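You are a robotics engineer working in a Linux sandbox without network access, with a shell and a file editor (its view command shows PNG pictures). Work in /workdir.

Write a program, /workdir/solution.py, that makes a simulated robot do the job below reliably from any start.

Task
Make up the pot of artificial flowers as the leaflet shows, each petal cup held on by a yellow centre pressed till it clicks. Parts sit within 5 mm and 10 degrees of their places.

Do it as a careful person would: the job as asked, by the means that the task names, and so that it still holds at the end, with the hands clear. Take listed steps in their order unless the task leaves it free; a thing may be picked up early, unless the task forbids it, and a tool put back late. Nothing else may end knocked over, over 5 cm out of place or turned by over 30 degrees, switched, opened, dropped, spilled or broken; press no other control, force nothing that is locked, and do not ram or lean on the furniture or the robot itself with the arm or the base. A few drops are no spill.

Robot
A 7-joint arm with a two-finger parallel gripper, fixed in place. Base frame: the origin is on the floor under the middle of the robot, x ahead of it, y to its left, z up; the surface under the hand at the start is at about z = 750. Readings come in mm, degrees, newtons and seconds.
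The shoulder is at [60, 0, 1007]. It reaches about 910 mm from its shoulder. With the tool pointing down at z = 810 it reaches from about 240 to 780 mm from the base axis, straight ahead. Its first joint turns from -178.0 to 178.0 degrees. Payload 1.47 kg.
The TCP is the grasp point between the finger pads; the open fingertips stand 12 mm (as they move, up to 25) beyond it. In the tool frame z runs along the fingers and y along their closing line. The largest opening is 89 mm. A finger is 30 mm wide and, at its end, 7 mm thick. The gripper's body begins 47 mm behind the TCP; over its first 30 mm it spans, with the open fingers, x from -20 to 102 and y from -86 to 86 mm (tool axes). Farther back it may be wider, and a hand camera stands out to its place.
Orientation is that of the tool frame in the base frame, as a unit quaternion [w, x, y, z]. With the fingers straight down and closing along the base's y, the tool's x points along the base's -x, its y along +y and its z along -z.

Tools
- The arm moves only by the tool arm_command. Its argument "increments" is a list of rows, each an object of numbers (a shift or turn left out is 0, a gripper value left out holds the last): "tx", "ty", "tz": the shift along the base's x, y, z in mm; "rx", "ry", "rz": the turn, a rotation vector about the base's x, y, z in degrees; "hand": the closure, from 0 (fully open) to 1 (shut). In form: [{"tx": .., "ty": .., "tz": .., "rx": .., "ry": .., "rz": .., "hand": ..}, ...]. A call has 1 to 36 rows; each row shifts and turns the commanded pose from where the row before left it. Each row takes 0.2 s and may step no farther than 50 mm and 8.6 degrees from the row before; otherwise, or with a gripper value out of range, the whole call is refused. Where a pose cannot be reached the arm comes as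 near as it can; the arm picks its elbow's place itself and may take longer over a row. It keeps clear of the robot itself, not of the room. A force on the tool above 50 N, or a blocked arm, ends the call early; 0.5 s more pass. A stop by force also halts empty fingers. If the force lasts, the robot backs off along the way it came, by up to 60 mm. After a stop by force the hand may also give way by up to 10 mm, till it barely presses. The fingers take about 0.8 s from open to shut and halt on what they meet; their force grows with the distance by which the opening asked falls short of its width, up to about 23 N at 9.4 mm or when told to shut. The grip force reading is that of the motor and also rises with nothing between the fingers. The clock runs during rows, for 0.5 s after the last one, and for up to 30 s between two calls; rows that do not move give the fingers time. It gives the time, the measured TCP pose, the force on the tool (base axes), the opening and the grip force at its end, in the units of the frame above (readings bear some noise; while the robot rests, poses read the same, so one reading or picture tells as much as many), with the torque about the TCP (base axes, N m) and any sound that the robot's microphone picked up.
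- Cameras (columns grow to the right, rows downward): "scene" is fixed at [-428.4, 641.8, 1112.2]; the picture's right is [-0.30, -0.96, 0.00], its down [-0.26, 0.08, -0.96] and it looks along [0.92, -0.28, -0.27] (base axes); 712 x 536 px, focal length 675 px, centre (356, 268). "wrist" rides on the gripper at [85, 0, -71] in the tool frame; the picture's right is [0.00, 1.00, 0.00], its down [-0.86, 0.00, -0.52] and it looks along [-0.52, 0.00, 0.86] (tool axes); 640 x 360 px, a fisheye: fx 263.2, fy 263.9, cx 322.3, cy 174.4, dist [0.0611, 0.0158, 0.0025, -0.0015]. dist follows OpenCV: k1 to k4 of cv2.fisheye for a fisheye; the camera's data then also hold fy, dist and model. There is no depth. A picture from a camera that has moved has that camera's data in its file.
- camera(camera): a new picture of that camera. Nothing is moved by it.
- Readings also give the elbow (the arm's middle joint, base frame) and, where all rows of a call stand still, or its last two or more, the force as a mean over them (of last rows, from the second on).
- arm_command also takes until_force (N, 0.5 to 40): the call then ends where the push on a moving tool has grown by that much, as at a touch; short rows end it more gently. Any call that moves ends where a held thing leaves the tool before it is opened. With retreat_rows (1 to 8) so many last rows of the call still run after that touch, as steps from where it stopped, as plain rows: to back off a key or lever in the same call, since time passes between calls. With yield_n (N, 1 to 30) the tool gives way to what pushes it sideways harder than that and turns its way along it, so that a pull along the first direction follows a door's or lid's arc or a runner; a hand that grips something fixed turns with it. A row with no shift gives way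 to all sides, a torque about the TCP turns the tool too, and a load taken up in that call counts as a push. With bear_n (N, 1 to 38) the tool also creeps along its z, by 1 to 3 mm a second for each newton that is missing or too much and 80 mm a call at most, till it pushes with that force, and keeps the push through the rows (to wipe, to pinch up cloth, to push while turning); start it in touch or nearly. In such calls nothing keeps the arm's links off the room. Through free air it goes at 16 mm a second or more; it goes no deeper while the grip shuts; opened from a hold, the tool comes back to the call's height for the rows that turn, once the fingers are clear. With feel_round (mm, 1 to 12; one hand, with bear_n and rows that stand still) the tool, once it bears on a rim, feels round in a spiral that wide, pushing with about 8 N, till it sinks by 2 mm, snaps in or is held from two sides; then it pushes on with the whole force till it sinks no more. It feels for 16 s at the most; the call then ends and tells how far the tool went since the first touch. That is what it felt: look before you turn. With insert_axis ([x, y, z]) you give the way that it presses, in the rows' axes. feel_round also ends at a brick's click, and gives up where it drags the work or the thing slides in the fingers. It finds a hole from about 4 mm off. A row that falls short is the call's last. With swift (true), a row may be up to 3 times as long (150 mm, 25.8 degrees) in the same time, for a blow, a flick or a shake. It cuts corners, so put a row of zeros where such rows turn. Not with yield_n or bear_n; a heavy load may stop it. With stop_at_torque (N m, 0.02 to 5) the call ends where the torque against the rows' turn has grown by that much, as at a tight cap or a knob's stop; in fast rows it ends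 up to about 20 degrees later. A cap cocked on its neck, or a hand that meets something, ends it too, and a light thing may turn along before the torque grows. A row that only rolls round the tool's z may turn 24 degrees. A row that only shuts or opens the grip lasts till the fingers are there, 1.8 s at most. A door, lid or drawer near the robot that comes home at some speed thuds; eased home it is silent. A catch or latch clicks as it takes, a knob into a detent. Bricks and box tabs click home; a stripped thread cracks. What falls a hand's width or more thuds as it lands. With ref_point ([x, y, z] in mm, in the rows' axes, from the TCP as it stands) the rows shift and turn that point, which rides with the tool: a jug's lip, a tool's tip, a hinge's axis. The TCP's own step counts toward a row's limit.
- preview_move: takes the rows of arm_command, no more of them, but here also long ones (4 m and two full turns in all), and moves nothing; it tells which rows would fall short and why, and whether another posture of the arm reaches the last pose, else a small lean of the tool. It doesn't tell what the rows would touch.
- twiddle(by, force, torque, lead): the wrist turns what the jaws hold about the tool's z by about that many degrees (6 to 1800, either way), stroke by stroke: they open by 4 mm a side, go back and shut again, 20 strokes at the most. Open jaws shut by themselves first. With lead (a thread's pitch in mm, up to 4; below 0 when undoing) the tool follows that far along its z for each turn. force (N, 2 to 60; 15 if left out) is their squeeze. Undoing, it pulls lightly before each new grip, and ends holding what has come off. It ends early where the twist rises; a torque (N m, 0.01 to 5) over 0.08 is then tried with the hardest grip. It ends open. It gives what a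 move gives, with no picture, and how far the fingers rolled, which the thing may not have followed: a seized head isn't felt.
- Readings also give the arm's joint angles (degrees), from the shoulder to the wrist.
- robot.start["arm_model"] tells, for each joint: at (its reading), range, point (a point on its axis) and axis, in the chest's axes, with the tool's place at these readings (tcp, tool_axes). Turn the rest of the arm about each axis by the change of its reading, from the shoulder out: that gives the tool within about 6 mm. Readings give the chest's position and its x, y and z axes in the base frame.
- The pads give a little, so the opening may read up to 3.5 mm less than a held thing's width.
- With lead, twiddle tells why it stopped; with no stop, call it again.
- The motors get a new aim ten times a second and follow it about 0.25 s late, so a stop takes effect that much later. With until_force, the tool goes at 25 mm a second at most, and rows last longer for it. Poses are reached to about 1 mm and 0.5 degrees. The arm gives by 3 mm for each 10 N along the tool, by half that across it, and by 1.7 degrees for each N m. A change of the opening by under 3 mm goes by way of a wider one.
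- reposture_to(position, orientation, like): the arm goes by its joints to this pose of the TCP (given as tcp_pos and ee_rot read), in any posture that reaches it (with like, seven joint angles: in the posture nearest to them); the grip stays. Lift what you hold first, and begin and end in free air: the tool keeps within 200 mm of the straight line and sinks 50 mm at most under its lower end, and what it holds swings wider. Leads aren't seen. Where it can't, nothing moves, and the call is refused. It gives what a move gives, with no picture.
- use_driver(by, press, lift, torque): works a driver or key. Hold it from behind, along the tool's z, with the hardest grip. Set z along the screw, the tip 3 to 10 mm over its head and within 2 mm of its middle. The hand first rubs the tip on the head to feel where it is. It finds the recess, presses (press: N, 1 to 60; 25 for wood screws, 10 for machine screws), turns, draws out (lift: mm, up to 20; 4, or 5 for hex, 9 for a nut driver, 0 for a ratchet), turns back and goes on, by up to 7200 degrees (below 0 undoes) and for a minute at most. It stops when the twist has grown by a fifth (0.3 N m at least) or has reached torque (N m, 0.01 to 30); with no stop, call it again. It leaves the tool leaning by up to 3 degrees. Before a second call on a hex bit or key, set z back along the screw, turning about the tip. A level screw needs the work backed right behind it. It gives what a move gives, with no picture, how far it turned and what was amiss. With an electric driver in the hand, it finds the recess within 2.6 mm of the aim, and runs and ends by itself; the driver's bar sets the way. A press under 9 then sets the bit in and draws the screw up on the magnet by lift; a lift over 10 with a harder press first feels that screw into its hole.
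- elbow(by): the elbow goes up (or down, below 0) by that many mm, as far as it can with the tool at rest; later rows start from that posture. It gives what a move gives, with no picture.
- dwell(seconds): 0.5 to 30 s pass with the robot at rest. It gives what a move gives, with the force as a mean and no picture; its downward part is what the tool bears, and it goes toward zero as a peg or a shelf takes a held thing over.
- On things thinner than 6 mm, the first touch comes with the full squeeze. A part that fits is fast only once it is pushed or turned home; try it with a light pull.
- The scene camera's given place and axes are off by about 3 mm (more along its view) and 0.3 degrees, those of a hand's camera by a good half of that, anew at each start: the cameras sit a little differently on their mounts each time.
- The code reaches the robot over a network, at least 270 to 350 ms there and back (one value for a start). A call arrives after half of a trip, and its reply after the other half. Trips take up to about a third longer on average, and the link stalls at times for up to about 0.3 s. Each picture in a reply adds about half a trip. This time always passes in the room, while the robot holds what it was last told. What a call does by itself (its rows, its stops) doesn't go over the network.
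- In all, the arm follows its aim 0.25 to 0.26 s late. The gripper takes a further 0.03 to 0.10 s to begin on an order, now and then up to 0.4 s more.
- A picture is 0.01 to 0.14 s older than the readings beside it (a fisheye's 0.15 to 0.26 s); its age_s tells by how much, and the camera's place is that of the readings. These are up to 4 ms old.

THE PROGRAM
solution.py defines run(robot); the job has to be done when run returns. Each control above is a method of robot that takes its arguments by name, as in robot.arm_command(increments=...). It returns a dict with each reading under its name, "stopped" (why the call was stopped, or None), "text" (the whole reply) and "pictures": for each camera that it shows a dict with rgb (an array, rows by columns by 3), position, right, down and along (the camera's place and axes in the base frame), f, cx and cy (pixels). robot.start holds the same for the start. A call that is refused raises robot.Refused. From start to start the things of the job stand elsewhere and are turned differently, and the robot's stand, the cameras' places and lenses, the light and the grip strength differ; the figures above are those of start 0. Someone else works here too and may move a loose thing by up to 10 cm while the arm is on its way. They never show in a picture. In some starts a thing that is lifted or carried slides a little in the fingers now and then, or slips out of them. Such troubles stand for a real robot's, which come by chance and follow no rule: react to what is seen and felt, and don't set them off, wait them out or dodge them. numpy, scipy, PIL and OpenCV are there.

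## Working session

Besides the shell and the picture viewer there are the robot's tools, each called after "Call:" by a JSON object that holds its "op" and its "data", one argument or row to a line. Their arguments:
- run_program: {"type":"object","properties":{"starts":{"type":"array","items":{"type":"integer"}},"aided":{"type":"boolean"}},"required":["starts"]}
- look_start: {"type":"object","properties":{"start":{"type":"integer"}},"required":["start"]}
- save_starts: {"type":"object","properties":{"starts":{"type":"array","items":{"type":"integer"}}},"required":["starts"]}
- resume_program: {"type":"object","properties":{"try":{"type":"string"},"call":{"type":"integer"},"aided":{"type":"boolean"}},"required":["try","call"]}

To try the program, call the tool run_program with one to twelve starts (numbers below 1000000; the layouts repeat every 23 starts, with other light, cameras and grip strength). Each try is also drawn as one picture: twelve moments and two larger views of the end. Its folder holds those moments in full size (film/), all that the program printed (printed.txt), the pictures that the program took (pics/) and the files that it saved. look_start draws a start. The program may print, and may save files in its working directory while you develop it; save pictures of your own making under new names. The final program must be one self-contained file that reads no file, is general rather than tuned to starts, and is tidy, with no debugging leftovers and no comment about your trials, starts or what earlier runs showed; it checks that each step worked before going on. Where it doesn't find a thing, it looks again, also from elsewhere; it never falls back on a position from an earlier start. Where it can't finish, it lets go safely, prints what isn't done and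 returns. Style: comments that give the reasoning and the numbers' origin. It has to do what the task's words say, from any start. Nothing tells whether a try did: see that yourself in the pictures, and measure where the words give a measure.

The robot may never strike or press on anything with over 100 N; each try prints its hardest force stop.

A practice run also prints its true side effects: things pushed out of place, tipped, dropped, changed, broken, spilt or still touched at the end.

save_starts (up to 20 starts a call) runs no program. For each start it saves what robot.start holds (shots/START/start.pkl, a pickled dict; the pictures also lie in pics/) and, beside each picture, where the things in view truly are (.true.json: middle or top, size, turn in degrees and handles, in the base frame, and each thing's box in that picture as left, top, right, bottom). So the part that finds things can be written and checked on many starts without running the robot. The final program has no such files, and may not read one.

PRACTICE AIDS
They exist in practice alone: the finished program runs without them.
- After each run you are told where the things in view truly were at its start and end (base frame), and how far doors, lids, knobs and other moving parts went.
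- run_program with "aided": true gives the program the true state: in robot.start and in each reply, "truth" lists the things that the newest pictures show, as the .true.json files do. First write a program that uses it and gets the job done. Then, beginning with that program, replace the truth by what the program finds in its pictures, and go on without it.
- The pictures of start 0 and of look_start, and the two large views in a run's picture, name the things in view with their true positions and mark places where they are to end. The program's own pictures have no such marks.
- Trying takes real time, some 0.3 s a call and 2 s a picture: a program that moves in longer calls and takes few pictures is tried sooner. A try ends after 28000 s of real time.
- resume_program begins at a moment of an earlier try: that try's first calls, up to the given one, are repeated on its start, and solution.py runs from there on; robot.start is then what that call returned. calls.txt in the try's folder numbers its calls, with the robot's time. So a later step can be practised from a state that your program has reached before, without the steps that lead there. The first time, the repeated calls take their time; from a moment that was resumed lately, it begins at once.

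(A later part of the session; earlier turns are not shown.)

```bash
cd /workdir && cat src/h_job.py
```

```text
# ---------------------------------------------------------------------------------------------------------- the job

COUNTS = {POT: 1, BLOCK: 1, HOLDER: 9, SPRIG: 4, STEM: 4, SPIKE: 1, CUP: 4, CENTRE: 4}
# The leaflet's steps: each kind, and the block's holes that its parts go into or stand over.
STEPS = [(BLOCK, Block.MIDDLE), (SPRIG, Block.CORNERS), (STEM, Block.SIDES), (CUP, Block.SIDES),
         (CENTRE, Block.SIDES), (SPIKE, Block.MIDDLE)]
ON_STEM = {CUP: STEM, CENTRE: CUP}              # what has to be there first


class Joint:
    """How a part goes home: its `way` from the first touch to its seat, how far off it may be and still `enter`, the
    `force` that tells a stop, the `step` of a row while it feels its way, and the `play` that frees the fingers."""

    def __init__(self, way, enter, force, step, play):
        self.way, self.enter, self.force, self.step, self.play = way, enter, force, step, play

    def misses(self):
        """Where to try, in the tool's x and y: on the spot, then round it; first along x, where the camera is least sure."""
        ring = [(0, 0), (0, 0), (1, 0), (-1, 0), (0, 1), (0, -1), (1.6, 1), (-1.6, -1), (1.6, -1), (-1.6, 1)]
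        return np.array(ring) * self.enter


# Pocket 60.5 for a block of 58; holes of 7.9 for feet that taper to 2.6; sockets of 4.5 for pins that taper to 2.2.
JOINTS = {BLOCK: Joint(17.0, 1.3, 7.0, 1.2, 8.0), SPRIG: Joint(Block.DEPTH, 2.3, 3.0, 1.5, 10.0),
          STEM: Joint(Block.DEPTH, 2.3, 3.0, 1.5, 12.0), SPIKE: Joint(Block.DEPTH, 2.3, 3.0, 1.5, 12.0),
          CUP: Joint(15.0, 1.1, 2.5, 0.8, 10.0), CENTRE: Joint(9.5, 1.1, 3.0, 0.6, 4.5)}
# A 5.7 mm shaft in a 7.9 mm hole of that depth has 4 degrees of play, and its weight takes them up outward.
SAG = 4.0


class Job(Worker):
    """Makes up the pot. A place is a kind of part and a hole of the block."""

    def part_at(self, kind, hole):
        return next((thing for thing in self.scene.all(kind) if thing.home == hole), None)

    # ---- getting to know the table

    def find_table(self):
        pictures = []
        for toward in (25, -15, 65, -55, 105):
            self.stand_over(toward)
            pictures.append(self.picture())
            mat = find_mat(pictures)
            if mat:
                break
        else:
            raise Setback("the mat with the parts is not to be seen")
        self.white = mat_colour(pictures, mat)
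        self.scene = scene = Scene(mat)
        for picture in pictures:
            picture.classify(self.white)
        scene.find_leaflet(pictures)
        pictures += self.survey()
        fit(mat, pictures, level_moves(3, 0.7))
        scene.find_leaflet(pictures)
        self.take_stock(pictures)
        self.need(POT)
        self.calibrate(self.need(BLOCK)[0])
        for picture in pictures:
            picture.camera = picture.tool * self.mount
        scene.things = scene.all(BLOCK)
        self.take_stock(pictures)

    def take_stock(self, pictures):
        """Looks in the pictures for every thing that is missing from what is known."""
        scene = self.scene
        for kind, count in COUNTS.items():
            if kind is STEM and len(scene.all(STEM) + scene.all(SPIKE)) < COUNTS[STEM] + COUNTS[SPIKE]:
                scene.find_standing(pictures)
            if len(scene.all(kind)) < count:
                scene.find(kind, pictures, count - len(scene.all(kind)))
        log("stock", *[thing for thing in scene.things if any(view in pictures for view in thing.views)])  #dev

    def calibrate(self, block):
        """Finds how the camera sits on its mount: seen with the hand turned and leaned in different ways, the block's
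        holes have to come out at the same places."""
        away, pictures = bearing(block.middle), block.views[:2]
        for slant, side, yaw in ((15, 0, 0), (20, 90, 90), (35, 0, 0), (20, -90, -90), (25, 90, -60)):
            pictures.append(self.look(block.middle, 150, slant, [away + side], away + yaw))
        mouths = np.array([BLOCK.hole(key).p for key in Block.CORNERS + Block.SIDES])
        seen = []
        for picture in pictures:
            alone = Thing(BLOCK, block.pose)
            if fit(alone, [picture], np.r_[shifts(3), turns(1.5)], slacks=(4.0, 2.0, 1.2, 1.0), pull=0.001) > 0.6:
                seen.append((picture, picture.project(alone.pose.to_world(mouths))))

        def unpack(guess):
            return (self.mount * Pose(guess[:3], turn(guess[3:6])),
                    flat_pose(block.pose.p + guess[6:9], block.pose.yaw + guess[9]))

        def errors(guess):
            mount, pose = unpack(guess)
            off = [picture.pixels((picture.tool * mount).to_local(pose.to_world(mouths))) - pixels
                   for picture, pixels in seen]
            # Pixels are good to about 0.3; the mount to 2 mm and 0.2 degrees, by the robot's description.
            return np.r_[np.ravel(off) / 0.3, guess[:3] / 2, guess[3:6] / 0.2]
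        result = least_squares(lambda guess: errors(guess - 10), np.full(10, 10.0), diff_step=0.003, loss="soft_l1")
        log("calibrate", len(seen), result.x - 10, "rms", np.sqrt(np.mean(result.fun ** 2)), block)  #dev
        self.mount, block.pose = unpack(result.x - 10)
        for picture in pictures:
            picture.camera = picture.tool * self.mount
        block.views = pictures[-2:]

    def need(self, kind):
        """The loose things of a kind; if none is known, they are looked for anew, from other places each time."""
        for spread, shift in ((70, 0), (30, 70), (-40, -70)):
            if not self.scene.loose(kind):
                self.take_stock(self.survey(spread, shift))
        if not self.scene.loose(kind):
            raise Setback(f"no {kind.name} is to be found")
        return self.scene.loose(kind)

    def search(self, thing):
        """Looks for a thing that has gone, first round where it was and then all over the table. A part that was put
        into the pot and shows nowhere else is taken to be there after all."""
        scene, kind = self.scene, thing.kind
        known, spot = len(scene.all(kind)), np.r_[thing.middle[:2], MAT_Z]
        if thing.home is None:
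            scene.things.remove(thing)
        pictures = [self.look(spot, 300, 18, [bearing(spot) + side]) for side in (60, -60)]
        others = list(scene.things)
        scene.find(kind, pictures, 1)
        if scene.things == others:
            pictures += self.survey(50)
            scene.find(kind, pictures, 1)
        if len(scene.all(kind)) > known:
            scene.things.remove(thing)
        self.take_stock(pictures)

    # ---- the places

    def seat(self, kind, hole):
        """The pose of a part that is home in a place."""
        if kind is BLOCK:
            return self.need(POT)[0].pose * Pose(UP * Pot.POCKET_FLOOR)
        if kind in ON_STEM:
            return self.part_at(STEM, hole).pose * Pose(UP * (CUP_SEAT if kind is CUP else CENTRE_SEAT))
        return self.scene.all(BLOCK)[0].pose * BLOCK.hole(hole) * Pose(-UP * JOINTS[kind].way)

    def carriers(self, kind, hole):
        """What the fingers come close to by design: the pot round the block, the flower under a cup or a centre."""
        if kind is BLOCK:
            return self.scene.all(POT)
        return [self.part_at(below, hole) for below in (STEM, CUP) if kind in ON_STEM]

    def move_pot(self, change):
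        for thing in self.scene.things:
            if thing.kind is POT or thing.home is not None:
                thing.pose = change * thing.pose

    def track_pot(self, picture, gain=0.08):
        """Fits the pot, or the block's empty holes once that is in; False if they do not show. The pot seldom moves, so
        what is known stands unless the picture suits another pose better by `gain`."""
        seen = Thing(POT, self.scene.all(POT)[0].pose)
        block = self.part_at(BLOCK, (0, 0))
        if block:
            keys = [key for key in Block.CORNERS + Block.SIDES + Block.MIDDLE
                    if not any(self.part_at(kind, key) for kind in (SPRIG, STEM, SPIKE))
                    and picture.shows(block.pose.to_world(BLOCK.hole(key).p))]
            if not keys:
                return False
            seen = Thing(Holes(keys), block.pose)
        known, before = seen.pose, match(seen, [picture])
        score = fit(seen, [picture], level_moves(1.5, 1.0))
        log("track", seen, seen.pose.p - known.p, wrap(seen.pose.yaw - known.yaw), before, len(keys) if block else 0)  #dev
        if score > max(before + gain, 0.5):
            self.move_pot(seen.pose * known.inverse())
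        return score > 0.4

    def find_pot(self):
        """Looks down at the pot between the flowers; where it has been moved, finds it by its rim."""
        def look_down(distance):
            pot = self.scene.all(POT)[0]
            return self.look(pot.middle, distance, 8, pot.pose.yaw + np.arange(45, 360, 90.0))

        if self.track_pot(look_down(290)):
            return
        pot, table = self.scene.all(POT)[0], Scene(self.scene.mat)
        table.leaflet = self.scene.leaflet
        pictures = [self.look(pot.middle, 320, 15, [bearing(pot.middle) + side]) for side in (90, -90)]
        tries = [table.explain(POT, place, pictures) for place in table.signs(POT, pictures)[:6] + [pot.middle]]
        found = max(filter(None, tries), key=lambda thing: thing.score, default=None)
        log("find pot", found)  #dev
        if not found or found.score < 0.35:
            raise Setback("the pot is not to be seen")
        self.move_pot(flat_pose(found.pose.p, pot.pose.yaw + wrap(found.pose.yaw - pot.pose.yaw, 90)) * pot.pose.inverse())
        self.track_pot(look_down(270), 0.0)

    def track_stem(self, hole, pictures):
        """Fits a stem, which leans loosely in its hole, and moves its cup along with it; False if it does not show."""
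        stem, cup = self.part_at(STEM, hole), self.part_at(CUP, hole)
        seen = Thing(FLOWER if cup else STEM, stem.pose, sunk=85.0)
        moves = np.r_[turns(1.5, stem.pose.R.T[:2]), shifts(0.5 if len(pictures) > 1 else 0.05, stem.pose.z)]
        fit(seen, pictures, moves, stem.pose.along(stem.sunk / 2), contrast=0.8 if cup else 0.4)
        log("stem", seen, "tip moved", seen.pose.along(126) - stem.pose.along(126), [match(seen, [p]) for p in pictures])  #dev
        if max(match(seen, [picture]) for picture in pictures) < (0.2 if cup else 0.4):
            return False
        stem.pose = seen.pose
        if cup:
            cup.pose = self.seat(CUP, hole)
        return True

    # ---- one part

    def fetch(self, kind, hole):
        """Picks up the loose part that is easiest to take to the place. One that cannot be taken there as it lies is
        first carried to a free spot."""
        def shifting(hold):
            return self.placing(kind, hold.pose, hold.width + 8, spots, [thing])[0]

        seats, carriers = [(0.0, self.seat(kind, hole))], self.carriers(kind, hole)
        inserting = {hold: self.placing(kind, hold.pose, hold.width + 8, seats, carriers)[0] for hold in HOLDS[kind]}
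        least = min(hold.cost + cost for hold, cost in inserting.items())
        if least == np.inf:
            raise Setback("the hand cannot get to its place")
        for _ in range(4):
            plans = [(min(self.picking(thing, HOLDS[kind], inserting.get)[0] - least,
                          7 + self.picking(thing, SHIFTING_HOLDS[kind])[0]), thing) for thing in self.need(kind)]
            thing = min(plans, key=lambda plan: plan[0])[1]
            self.inspect(thing)
            cost, direct = self.picking(thing, HOLDS[kind], inserting.get)
            log("fetch", thing, "cost", cost, least, [plan[0] for plan in plans])  #dev
            if cost > least + 8:
                spots = self.free_seats(thing)
                shift_cost, shift = self.picking(thing, SHIFTING_HOLDS[kind] + HOLDS[kind], shifting)
                log("shift", shift_cost, len(spots))  #dev
                if shift_cost + least + 1 < cost:
                    self.grasp(thing, *shift[1:])
                    self.put_down(spots)
                    continue
            if direct is None:
                break
            self.grasp(thing, *direct[1:])
            return self.measure_clearly()
        raise Setback(f"the {kind.name} cannot be grasped where it is")

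    def approach(self, kind, hole, thorough):
        """Brings the held part over its place and sights that anew, `thorough`ly from one more side. Returns the tool's
        pose for the part at home."""
        for last in (False, True):
            seat, pictures = self.seat(kind, hole), []
            _, best = self.placing(kind, self.in_hand, self.hold.width + 8, [(0.0, seat)],
                                   [self.held, *self.carriers(kind, hole)])
            if best is None:
                raise Setback(f"the {kind.name} cannot be put in as it is held")
            tool = best[1]
            if thorough and kind in ON_STEM:
                pictures = [self.look(seat.p, 150, 25, bearing(tool.R[:, 0]) + np.array([80, -80]))]
            elif thorough and kind is BLOCK:
                self.track_pot(self.look(self.scene.all(POT)[0].middle, 200, 5, [bearing(tool.R[:, 0])]), 0.0)
            self.travel(tool.moved(seat.z * (JOINTS[kind].way + (30 if kind in ON_STEM else 16))))
            pictures.append(self.picture())
            if kind.height < 100:
                self.measure_held(pictures[-1])
            if self.track_stem(hole, pictures) if kind in ON_STEM else self.track_pot(pictures[-1]) or last:
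                return self.aligned(kind, tool, self.in_hand, self.seat(kind, hole))
            if not last:
                self.find_pot()
        raise Lost(self.part_at(ON_STEM[kind], hole), f"the {ON_STEM[kind].name} is not in its place")

    def push(self, kind, tool, seat):
        """Sets the held part over its place and pushes it in by feel. True if it came home: a centre clicks, the
        others come to a stop at their full depth."""
        arm, joint = self.arm, JOINTS[kind]
        over = tool.moved(seat.z * (joint.way + 3))
        if arm.feel(over, 4, joint.force):
            arm.settle(over, self.in_hand.p, seat.z, joint.enter / 3)
            arm.feel(tool.moved(-seat.z * 6), joint.step, joint.force)
        foot = seat.to_local(arm.pose.to_world(self.in_hand.p))
        log("push", kind.name, "foot", frame(seat.z, arm.pose.R[:, 0]).T @ seat.R @ foot, "force", arm.pose.R.T @ arm.force, bool(arm.stopped), [l for l in arm.text.split("\n") if "heard" in l])  #dev
        if "snap" in arm.text if kind is CENTRE else arm.stopped and foot[2] < 4:
            return True
        arm.feel(arm.aim.moved(seat.z * max(joint.way + 8 - foot[2], 1)), 4, 10)
        return False

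    def insert(self, kind, hole):
        """Takes the held part to its place, and tries until it is home. After a miss it may have slid in the fingers."""
        joint, thing = JOINTS[kind], self.held
        for number, miss in enumerate(joint.misses()):
            if number % 3 == 1 and kind.height > 100:
                self.measure_clearly()
            tool, seat = self.approach(kind, hole, number % 4 == 0), self.seat(kind, hole)
            if self.push(kind, tool.moved(frame(seat.z, tool.R[:, 0])[:, :2] @ miss), seat):
                self.release(joint.play)
                thing.home, thing.pose = hole, seat
                if kind.height > 100:
                    thing.sunk, pivot = joint.way, seat.along(joint.way / 2)
                    axes = turn(unit(np.cross(UP, seat.z)) * SAG * (kind is STEM)) @ seat.R
                    thing.pose = Pose(pivot - axes[:, 2] * joint.way / 2, axes)
                return
        raise Setback(f"the {kind.name} does not go in")

    def shows_home(self, thing, picture):
        if thing.kind is BLOCK:
            return self.track_pot(picture, 0.0)
        if thing.kind is CUP:
            return self.track_stem(thing.home, [picture])
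        rod = self.part_at(STEM, thing.home) if thing.kind is CENTRE else thing
        seen = Thing(thing.kind, thing.pose, sunk=thing.sunk + 40 * (thing.kind in (STEM, SPIKE)))
        fit(seen, [picture], turns(2.0, thing.pose.R.T[:2]), rod.pose.along(rod.sunk / 2))
        log("check", seen, seen.middle - thing.middle)  #dev
        return seen.score > 0.35

    def check(self, thing):
        """Looks whether a part stands in its place now that the fingers are off it; in doubt, from two more sides."""
        outward = bearing(thing.pose.z)
        if not self.shows_home(thing, self.picture()) and \
                not any(self.shows_home(thing, self.look(thing.middle, 170, 22, [outward + side])) for side in (130, -130)):
            raise Lost(thing, f"the {thing.kind.name} did not stay in its place")

    def recover(self, setback):
        """Empties the hand after a setback, and finds again what has gone."""
        arm, lost = self.arm, [setback.thing] if isinstance(setback, Lost) else []
        if self.held and not arm.holding:
            self.held.pose = arm.pose * self.in_hand
            lost, self.held = lost + [self.held], None
        try:
            if self.held:
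                self.put_down()
        except Lost as gone:
            lost.append(gone.thing)
        for thing in lost:
            self.search(thing)

    def ready_for(self, kind, hole):
        """Whether a place is empty, and what it rests on is there."""
        under = self.part_at(ON_STEM[kind], hole) if kind in ON_STEM else kind is BLOCK or self.part_at(BLOCK, (0, 0))
        return bool(under) and not self.part_at(kind, hole)

    def fill(self, kind, hole):
        """Gets a part into a place, with a few fresh starts after setbacks."""
        setback = None
        for attempt in range(7):
            log("==", kind.name, hole)  #dev
            try:
                self.recover(setback)
                if attempt == 6 or not self.ready_for(kind, hole):
                    return
                self.fetch(kind, hole)
                self.insert(kind, hole)
                return self.check(self.part_at(kind, hole))
            except Setback as why:
                print(f"{kind.name}: {why}")
                setback = why

    def make_up(self):
        self.find_table()
        for _ in range(2):
            for kind, holes in STEPS:
                for hole in holes:
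                    if self.ready_for(kind, hole):
                        self.fill(kind, hole)
        pot = self.scene.all(POT)[0]  #dev
        for side in (45, 135, 225, 315):  #dev
            picture = self.look(pot.middle + UP * 80, 200, 25, [pot.pose.yaw + side])  #dev
            log("audit", [(t.kind.name[-5:], match(t, [picture])) for t in self.scene.things if t.home])  #dev
        self.stand_over(bearing(self.scene.mat.pose.p))


def run(robot):
    Job(robot).make_up()
```

```bash
cd /workdir && cat src/b_picture.py src/d_fit.py src/e_find.py
```

```text
# ---------------------------------------------------------------------------------------------------------- the hand

FULL_OPENING = 88.9
CAMERA_AT = np.array([85.0, 0.0, -71.0])        # in the tool frame, from the robot's description
WRIST_LENGTH = 250.0                            # about how far the wrist's joints lie behind the TCP
CAMERA_PITCH = 31.1                             # its view leans this far from the tool's z, toward the fingers


def tip_reach(opening):
    """How far the fingertips stand beyond the TCP: they swing on 55 mm links, from 12 (open) to 25 (shut)."""
    return np.sqrt(55.0 ** 2 - (opening / 2 - 9.0) ** 2) - 30.0


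def hand_boxes(opening):
    """The half of the hand at y >= 0, as boxes [low corner, high corner] in the tool frame. Pad, finger, knuckle and
    links are as the hand's camera shows them; body, camera and wrist as the scene camera does."""
    y, z = opening / 2, tip_reach(opening)
    return np.array([
        [[-16, y, z - 48], [16, y + 7, z]],
        [[-9, y + 7, z - 48], [9, y + 14, z - 11]],
        [[-13, y + 5, z - 55], [13, y + 20, z - 41]],
        [[-10, y, z - 70], [10, y + 34, z - 52]],
        [[-10, 0, z - 90], [10, y + 48, z - 63]],
        [[-27, 0, -77], [27, 53, -47]],
        [[-38, 0, -150], [38, 53, -70]],
        [[-58, 0, -125], [-33, 30, -84]],
        [[72, 0, -108], [114, 18, -62]],
        [[36, 0, -138], [100, 12, -95]],
        [[-50, 0, -330], [50, 50, -150]]], float)


def box_corners(boxes):
    """The corners of each box and of its mirror image across the closing plane: (2 x boxes, 8, 3)."""
    high = np.array(list(np.ndindex(2, 2, 2)), bool)
    corners = np.where(high, boxes[:, None, 1], boxes[:, None, 0])
    return np.concatenate([corners, corners * [1, -1, 1]])


# ---------------------------------------------------------------------------------------------------------- pictures

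GREEN, OLIVE, LIME, YELLOW, TAN, PALE, DARK, BARE = range(8)


def band(value, low, high, soft):
    return ramp(value, low - soft, low + soft) * ramp(value, high + soft, high - soft)


class Picture:
    """A picture of the hand's fisheye camera, as soft maps (0 to 255) of the colours that tell the things apart."""

    def __init__(self, data, tool, opening, white, mount):
        self.rgb = data["rgb"]
        self.tool = tool
        self.camera = tool * mount
        self.focal = np.array([data["f"], data["fy"]], np.float32)
        self.middle = np.array([data["cx"], data["cy"]], np.float32)
        self.dist = [float(k) for k in data["dist"]]
        self.size = np.array(self.rgb.shape[1::-1], np.float32)
        self.shown = self.clear_of_hand(opening)
        self.classify(white)

    def classify(self, white):
        """With the grey mat as white, ln(red/green) and ln(blue/green) are about the same in any light: stalks
        (-0.3, -0.75), the block (-0.55, -0.7), buds and cup discs (-0.15, -0.8), the spike's head (0, -0.9), centres
        (0.2, -1.3), holders (0.25, -0.4), petals (0, -0.15), the table (0.5, below -0.65). OLIVE is the green of the
        stalks without that of the block: it goes by the ratio of the two, which blur leaves alone."""
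        logs = np.log(cv2.GaussianBlur(self.rgb.astype(np.float32), (0, 0), 0.6) / np.float32(white) + 3)
        red, blue = logs[..., 0] - logs[..., 1], logs[..., 2] - logs[..., 1]
        green = ramp(red, -0.02, -0.24) * ramp(blue, -0.05, -0.3)
        maps = [green,
                green * ramp(blue / np.minimum(red, -0.02), 1.45, 2.05),
                band(red, -0.27, 0.09, 0.05) * ramp(blue, -0.25, -0.65),
                band(red, 0.09, 0.34, 0.07) * ramp(blue, -0.35, -1.0),
                band(red, 0.13, 0.38, 0.06) * band(blue, -0.65, -0.18, 0.1),
                band(red, -0.1, 0.1, 0.04) * band(blue, -0.5, -0.055, 0.035),
                1 - logs[..., 1] / 6,
                ramp(blue, -0.7, -0.3)]
        self.maps = (np.concatenate(maps) * 255).astype(np.uint8)
        # Brightness and the two ratios, scaled so that a plain edge (0.5, 0.2 and 0.3) is a step of 20 in each.
        tones = np.dstack([logs[..., 1] * 40, red * 100 + 128, blue * 67 + 200])
        self.tones = np.clip(tones, 0, 255).astype(np.uint8)

    def clear_of_hand(self, opening):
        """Which pixels show the room: not the fingers, the gripper's body (the last 25 rows) or the lens's rim."""
        rows, columns = self.rgb.shape[:2]
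        shown = np.zeros((rows, columns), np.uint8)
        cv2.circle(shown, (int(self.middle[0]), int(self.middle[1])), int(1.17 * self.focal[0]), 1, -1)
        shown[-25:] = 0
        for corners in box_corners(hand_boxes(opening)[:5]):
            outline = cv2.convexHull(self.project(self.tool.to_world(corners)))
            cv2.fillConvexPoly(shown, np.round(outline).astype(np.int32), 0)
        return cv2.erode(shown, np.ones((3, 3), np.uint8), borderValue=0).astype(bool)

    def pixels(self, local):
        """Where points, given in the camera's frame, fall in the picture (OpenCV's fisheye model)."""
        local = local.astype(np.float32)
        radius = np.hypot(local[..., 0], local[..., 1]) + 1e-6
        off = np.arctan2(radius, local[..., 2])
        square = np.minimum(off * off, 2.0)
        k1, k2, k3, k4 = self.dist
        scale = off * (1 + square * (k1 + square * (k2 + square * (k3 + square * k4)))) / radius
        return local[..., :2] * scale[..., None] * self.focal + self.middle

    def project(self, points):
        return self.pixels(self.camera.to_local(points))

    def shows(self, points):
        at = np.clip(self.project(points) + 0.5, 0, self.size - 1).astype(int)
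        return self.shown[at[..., 1], at[..., 0]]

    def read(self, colour, pixels):
        """The maps' values (0 to 1) at a table of pixels; `colour` is one map's number, or one for each column."""
        at = np.clip(pixels, 0, self.size - 1)
        at[..., 1] += colour * self.size[1]
        return cv2.remap(self.maps, at, None, cv2.INTER_LINEAR) * np.float32(1 / 255)

    def contrast(self, pixels, others):
        """How unlike two tables of pixels look, whatever their colours: 0.5 for a plain edge, 1 at the most."""
        a, b = (cv2.remap(self.tones, at, None, cv2.INTER_LINEAR).astype(np.float32) for at in (pixels, others))
        step = length(a - b)
        return step / (step + 20)


# ---------------------------------------------------------------------------------------------------------- fitting

RANDOM = np.random.default_rng(0)


def climb(score, start, spread, rounds, count):
    """Cross-entropy search: draw candidates, keep the best sixth, draw the next ones like those."""
    mean, cover = start, spread
    for _ in range(rounds):
        drawn = mean + RANDOM.standard_normal((count, len(mean))) @ np.linalg.cholesky(cover).T
        drawn[0] = mean
        best = drawn[np.argsort(-score(drawn))[:count // 6]]
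        mean = best.mean(0)
        cover = 0.75 * np.atleast_2d(np.cov(best.T)) + 0.25 * cover + 1e-8 * np.eye(len(mean))
    return mean, cover


class Outline:
    """A thing's edges as some pictures should show them, ready to score many poses near the present one. `slack` is the
    half width of the edges in pixels. Colours fail in shadow and at a grazing view, so for a thing whose place is
    nearly known, any contrast may count too, by the share `contrast`."""

    def __init__(self, thing, pictures, slack, contrast=0.0):
        self.round, self.views, self.contrast = thing.kind.round, [], contrast
        for picture in pictures:
            eye = picture.camera.p
            pose = Pose(thing.pose.p, frame(thing.pose.z, eye - thing.pose.p)) if self.round else thing.pose
            edges = thing.edges(pose.to_local(eye), slack * length(eye - thing.middle) / picture.focal[0])
            keep = picture.shows(pose.to_world(edges.inner)) & picture.shows(pose.to_world(edges.outer))
            if keep.sum() > 0.25 * len(keep):
                self.views.append((picture, edges.only(keep)))
        self.weight = sum(edges.weight.clip(0).sum() for _, edges in self.views)

    def score(self, places, axes):
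        """The share (up to 1) of the outline that the pictures bear out, for each pose."""
        total = np.zeros(len(places))
        for picture, edges in self.views:
            at, look = picture.camera.p, picture.camera.R
            turned = frame(axes[..., 2], at - places) if self.round else axes
            seen, origin = np.swapaxes(turned, -1, -2) @ look, (places - at)[:, None] @ look
            inner, outer = (picture.pixels(points @ seen + origin) for points in (edges.inner, edges.outer))
            step = picture.read(edges.colour, inner) - picture.read(edges.colour, outer)
            step = np.where(edges.colour == DARK, np.tanh(step * 10), step)
            if self.contrast:
                step += self.contrast * (picture.contrast(inner, outer) - step)
            total += step @ edges.weight
        return total / max(self.weight, 1.0)


def shifts(size, axes=np.eye(3)):
    return np.c_[np.atleast_2d(axes) * size, 0 * np.atleast_2d(axes)]


def turns(size, axes=np.eye(3)):
    return np.c_[0 * np.atleast_2d(axes), np.atleast_2d(axes) * size]


def level_moves(shift, yaw):
    return np.r_[shifts(shift, np.eye(3)[:2]), turns(yaw, UP)]


def free_moves(thing, shift, tilt):
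    return np.r_[shifts(shift), turns(tilt, thing.pose.R.T[:2])]


def fit(thing, pictures, moves, pivot=None, slacks=(4.0, 2.0, 1.0), pull=0.003, contrast=0.0):
    """Moves the thing to where its outline suits the pictures best, and returns that score. Each row of `moves` is one
    way that it may be off (a shift and a turn about `pivot`), of about the size expected. A slight `pull` toward the
    present pose settles what the pictures leave open."""
    start = thing.pose
    pivot = thing.middle if pivot is None else pivot

    def poses(amounts):
        steps = amounts @ moves
        turned = turn(steps[:, 3:])
        return pivot + steps[:, :3] + turned @ (start.p - pivot), turned @ start.R

    mean, cover = np.zeros(len(moves)), np.eye(len(moves))
    for slack in slacks:
        outline = Outline(thing, pictures, slack, contrast)
        if not outline.views:
            break
        mean, cover = climb(lambda amounts: outline.score(*poses(amounts)) - pull * (amounts ** 2).sum(1),
                            mean, cover, 5, 40 + 16 * len(moves))
        cover = cover * 2
        thing.pose = Pose(*(each[0] for each in poses(mean[None])))
    thing.score = match(thing, pictures, contrast)
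    return thing.score


def match(thing, pictures, contrast=0.0):
    return Outline(thing, pictures, 2.0, contrast).score(thing.pose.p[None], thing.pose.R[None])[0]


# ---------------------------------------------------------------------------------------------------------- finding

def top_view(pictures, colour, points):
    """One colour's map over a table of level points: the mean of the pictures, the near ones counting most."""
    total, weights = np.zeros(points.shape[:2]), np.zeros(points.shape[:2])
    for picture in pictures:
        weight = picture.shows(points) * (300 / length(points - picture.camera.p)) ** 4
        total += weight * picture.read(colour, picture.project(points))
        weights += weight
    return total / (weights + 1e-6), weights > 0


def level_grid(pose, xs, ys):
    return pose.to_world(np.stack(np.meshgrid(xs, ys, [0.0], indexing="ij"), -1)[:, :, 0])


def find_mat(pictures):
    """The mat: a rectangle without wood just inside its edge and with wood just outside. None if none shows."""
    step = 5.0
    points = level_grid(Pose(UP * MAT_Z), np.arange(-500, 1000, step), np.arange(-1000, 1000, step))
    bare, seen = top_view(pictures, BARE, points)
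    bare = np.where(seen, bare, 0.5).astype(np.float32)
    best = (-1.0, None)
    for yaw in np.arange(-90, 90, 2.5):
        reach = np.arange(-390, 391, step)
        beyond = (np.abs(level_grid(flat_pose(0 * UP, -yaw), reach, reach)[..., :2]) - MAT_HALF).max(-1)
        inside, outside = np.abs(beyond + 14) < 12, np.abs(beyond - 12) < 10
        scores = cv2.filter2D(bare, -1, (inside / inside.sum() - outside / outside.sum()).astype(np.float32))
        if scores.max() > best[0]:
            place = points[np.unravel_index(scores.argmax(), scores.shape)]
            best = (scores.max(), flat_pose(place, yaw + 180 * (heading(yaw) @ place < 0)))
    mat = Thing(MAT, best[1])
    return mat if fit(mat, pictures, level_moves(6, 1.5)) > 0.55 else None


def mat_colour(pictures, mat):
    """The mat's red, green and blue, with green as 1. It is grey, so this is the light's and the camera's cast."""
    points = level_grid(mat.pose, np.arange(-150, 150, 8.0), np.arange(-300, 300, 8.0)).reshape(-1, 3)
    colours = []
    for picture in pictures:
        at = np.round(picture.project(points[picture.shows(points)])).astype(int)
        colours.append(picture.rgb[at[:, 1], at[:, 0]] + 0.5)
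    colours = np.concatenate(colours)
    colours = colours[colours[:, 1] > 0.85 * np.median(colours[:, 1])]
    return np.median(colours / colours[:, 1:2], 0)


def nearest(pictures, point, count):
    showing = [picture for picture in pictures if picture.shows(point)]
    return sorted(showing, key=lambda picture: length(picture.camera.p - point))[:count]


# How each kind may rest: (tilt, its spread, most height above the ground), the usual way first. Parts may lean on
# other things or hang over the mat's edge.
RESTS = {POT: [(0, 0, 0)], BLOCK: [(0, 0, 0)], HOLDER: [(0, 0, 0)],
         SPRIG: [(78, 5, 0), (75, 15, 12), (115, 15, 8)],
         STEM: [(88, 2, 0), (85, 18, 15)], SPIKE: [(88, 2, 0), (85, 15, 15)],
         CUP: [(0, 0, 0), (30, 12, 2)], CENTRE: [(0, 0, 0), (90, 0, 0)]}
# What shows of it from above: (colour, height above the mat, size of the patch, how much it stands out at the least).
SIGNS = {POT: [(GREEN, 60, 60, 0.3)], BLOCK: [(GREEN, 34, 44, 0.35)], HOLDER: [(TAN, 28, 16, 0.27)],
         SPRIG: [(GREEN, 18, 22, 0.2)], STEM: [(GREEN, 3, 10, 0.2)], SPIKE: [(LIME, 4, 14, 0.24)],
         CUP: [(LIME, 6, 12, 0.12), (PALE, 8, 36, 0.25)], CENTRE: [(YELLOW, 3, 10, 0.15)]}
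LEAST_SCORE = {POT: 0.55, BLOCK: 0.45, HOLDER: 0.35, SPRIG: 0.4, STEM: 0.45, SPIKE: 0.45, CUP: 0.35, CENTRE: 0.5}


class Scene:
    """What is known of the table: the mat, the leaflet and the things."""

    def __init__(self, mat):
        self.mat, self.leaflet, self.things = mat, None, []

    def all(self, kind):
        return [thing for thing in self.things if thing.kind is kind]

    def loose(self, kind):
        return [thing for thing in self.all(kind) if thing.home is None]

    def beyond_mat(self, points):
        return (np.abs(self.mat.pose.to_local(points)[..., :2]) - MAT_HALF).max(-1)

    def ground(self, points):
        return np.where(self.beyond_mat(points) < 0, MAT_Z, TABLE_Z)

    def before_leaflet(self, points):
        """How far points are from the leaflet, taken as a wedge 200 mm deep behind its leaning face."""
        x, y, z = np.moveaxis(self.leaflet.pose.to_local(points), -1, 0)
        return np.max([z * sin(LEAFLET_LEAN) - x * cos(LEAFLET_LEAN), np.abs(y) - LEAFLET_HALF,
                       z - LEAFLET_SLOPE * cos(LEAFLET_LEAN), x - 200], 0)

    def find_leaflet(self, pictures):
        """The leaflet stands behind the mat. Where it doesn't show, the whole strip behind the mat is kept off."""
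        behind = self.mat.pose * Pose([MAT_HALF[0] + 60, 0, TABLE_Z - MAT_Z])
        tries = [Thing(LEAFLET, behind.moved(behind.R[:, 1] * side)) for side in (-70, 0, 70)]
        for leaflet in tries:
            fit(leaflet, pictures, np.r_[shifts(25, behind.R.T[:2]), turns(5, UP)], slacks=(20, 8, 2))
        self.leaflet = max(tries, key=lambda leaflet: leaflet.score)
        if self.leaflet.score < 0.4:
            self.leaflet.pose = behind.moved(behind.R[:, 0] * -40)

    def signs(self, kind, pictures):
        """Places that have the kind's colour and no known thing, best first. The holders are part of the mat; a loose
        thing may have rolled off it, and been moved by another 100 mm."""
        step, places, reach = 2.5, [], MAT_HALF + (0 if kind is HOLDER else 180)
        for colour, height, size, least in SIGNS[kind]:
            points = level_grid(self.mat.pose.moved(UP * height), *(np.arange(-h, h, step) for h in reach))
            shown, _ = top_view(pictures, colour, points)
            patch = ndimage.uniform_filter(shown, int(size / step) | 1)
            around = ndimage.uniform_filter(shown, int(3 * size / step) | 1)
            patch = ndimage.gaussian_filter(patch - around, 1)
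            peaks = (patch == ndimage.maximum_filter(patch, int(size / step) | 1)) & (patch > least)
            peaks &= self.before_leaflet(points) > -12
            places += zip(patch[peaks], points[peaks])
        return [place for _, place in sorted(places, key=lambda found: -found[0]) if not self.taken(kind, place)]

    def resting(self, kind, place, rest, count):
        """Random poses in which the kind may rest with its middle about over `place`: their feet and axes."""
        tilt, spread, raised = rest
        axes = frame(leaning(np.abs(tilt + spread * RANDOM.standard_normal(count)), RANDOM.uniform(0, 360, count)))
        if not kind.round:
            axes = turn(UP * RANDOM.uniform(0, 90, (count, 1)))
        middles = place + RANDOM.standard_normal((count, 3)) * SIGNS[kind][0][2] / 6
        sparse = kind.balls[::max(len(kind.balls) // 60, 1)]
        lowest = (axes[:, 2] @ (sparse[:, :3] - UP * kind.middle).T - sparse[:, 3]).min(1)
        middles[:, 2] = self.ground(middles) - (lowest if tilt else -kind.middle) + RANDOM.uniform(0, raised, count)
        return middles - axes[..., 2] * kind.middle, axes

    @staticmethod
    def fit_resting(thing, views, size=1.0, slacks=(4.0, 2.0, 1.0)):
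        """Fits a loose thing, which may be off by about 3 mm times `size`. The ground's height is known better than
        pictures tell it, so what comes out nearly flat on the mat or the table is put right there."""
        kind = thing.kind
        if not kind.round:
            moves = np.r_[level_moves(3 * size, 4 * size), shifts(0.7 * size, UP)]
        elif kind is CENTRE:
            moves = np.r_[level_moves(3 * size, 10 * size * (thing.tilt > 45)), shifts(1.5 * size, UP)]
        else:
            moves = free_moves(thing, 3 * size, (8 if kind is CUP else 4) * size)
        fit(thing, views, moves, slacks=slacks)
        ground = MAT_Z if thing.pose.p[2] > (MAT_Z + TABLE_Z) / 2 else TABLE_Z
        if kind.height < 100 and thing.tilt < 7 and abs(thing.pose.p[2] - ground) < 4:
            thing.pose = flat_pose([*thing.middle[:2], ground], thing.pose.yaw)
            fit(thing, views, level_moves(1.0, 0.0 if kind.round else 0.7), slacks=slacks[-2:])
        return thing.score

    def explain(self, kind, place, views):
        """The thing of that kind that suits the views best at a place: many poses are tried, the best are fitted."""
        tries = []
        for rest in RESTS[kind]:
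            feet, axes = self.resting(kind, place, rest, 1500 if kind.height > 100 else 200)
            scores = Outline(Thing(kind, Pose(feet[0], axes[0])), views, 4.0).score(feet, axes)
            for best in np.argsort(-scores)[:2 if kind.height > 100 else 1]:
                if scores[best] > 0.5 * LEAST_SCORE[kind]:
                    tries.append(Thing(kind, Pose(feet[best], axes[best])))
                    tries[-1].views = list(views)
                    self.fit_resting(tries[-1], views, slacks=(3.0, 2.0, 1.5))
        return max(tries, key=lambda thing: thing.score, default=None)

    def taken(self, kind, place):
        """Whether a known thing accounts for what shows at a place."""
        for thing in self.things:
            local = thing.pose.to_local(place)
            if thing.kind in (POT, BLOCK) and np.abs(local[:2]).max() < thing.kind.half:
                return True
            if thing.kind is kind and length(thing.middle - place) < (28 if kind is CUP else 11):
                return True
            if thing.kind is SPRIG and kind is not SPRIG and kind.round and length(thing.middle - place) < 25:
                return True
        return False

    def find(self, kind, pictures, count):
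        """Adds up to `count` things of a kind that are not known yet."""
        places = self.signs(kind, pictures)[:2 * count + 6]
        tries = [self.explain(kind, place, nearest(pictures, place, 4)) for place in places]
        for thing in sorted(filter(None, tries), key=lambda thing: -thing.score):
            if count and thing.score > LEAST_SCORE[kind] and not self.taken(kind, thing.middle):
                self.things.append(thing)
                count -= 1

    def find_standing(self, pictures):
        """Adds the stems and the spike that stand in holders."""
        for holder in self.all(HOLDER):
            foot = holder.pose.along(HOLDER_FLOOR)
            if any(length(thing.pose.p - foot) < 12 for thing in self.all(STEM) + self.all(SPIKE)):
                continue
            views = nearest(pictures, foot + UP * 100, 4)
            tries = [Thing(kind, Pose(foot), sunk=HOLDER.height - HOLDER_FLOOR + 6) for kind in (STEM, SPIKE)]
            for thing in tries:
                fit(thing, views, np.r_[shifts(1.5, np.eye(3)[:2]), turns(1.0, np.eye(3)[:2])], slacks=(3.0, 1.5))
            best = max(tries, key=lambda thing: thing.score)
            if best.score > 0.2:
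                best.views = views
                self.things.append(best)
```

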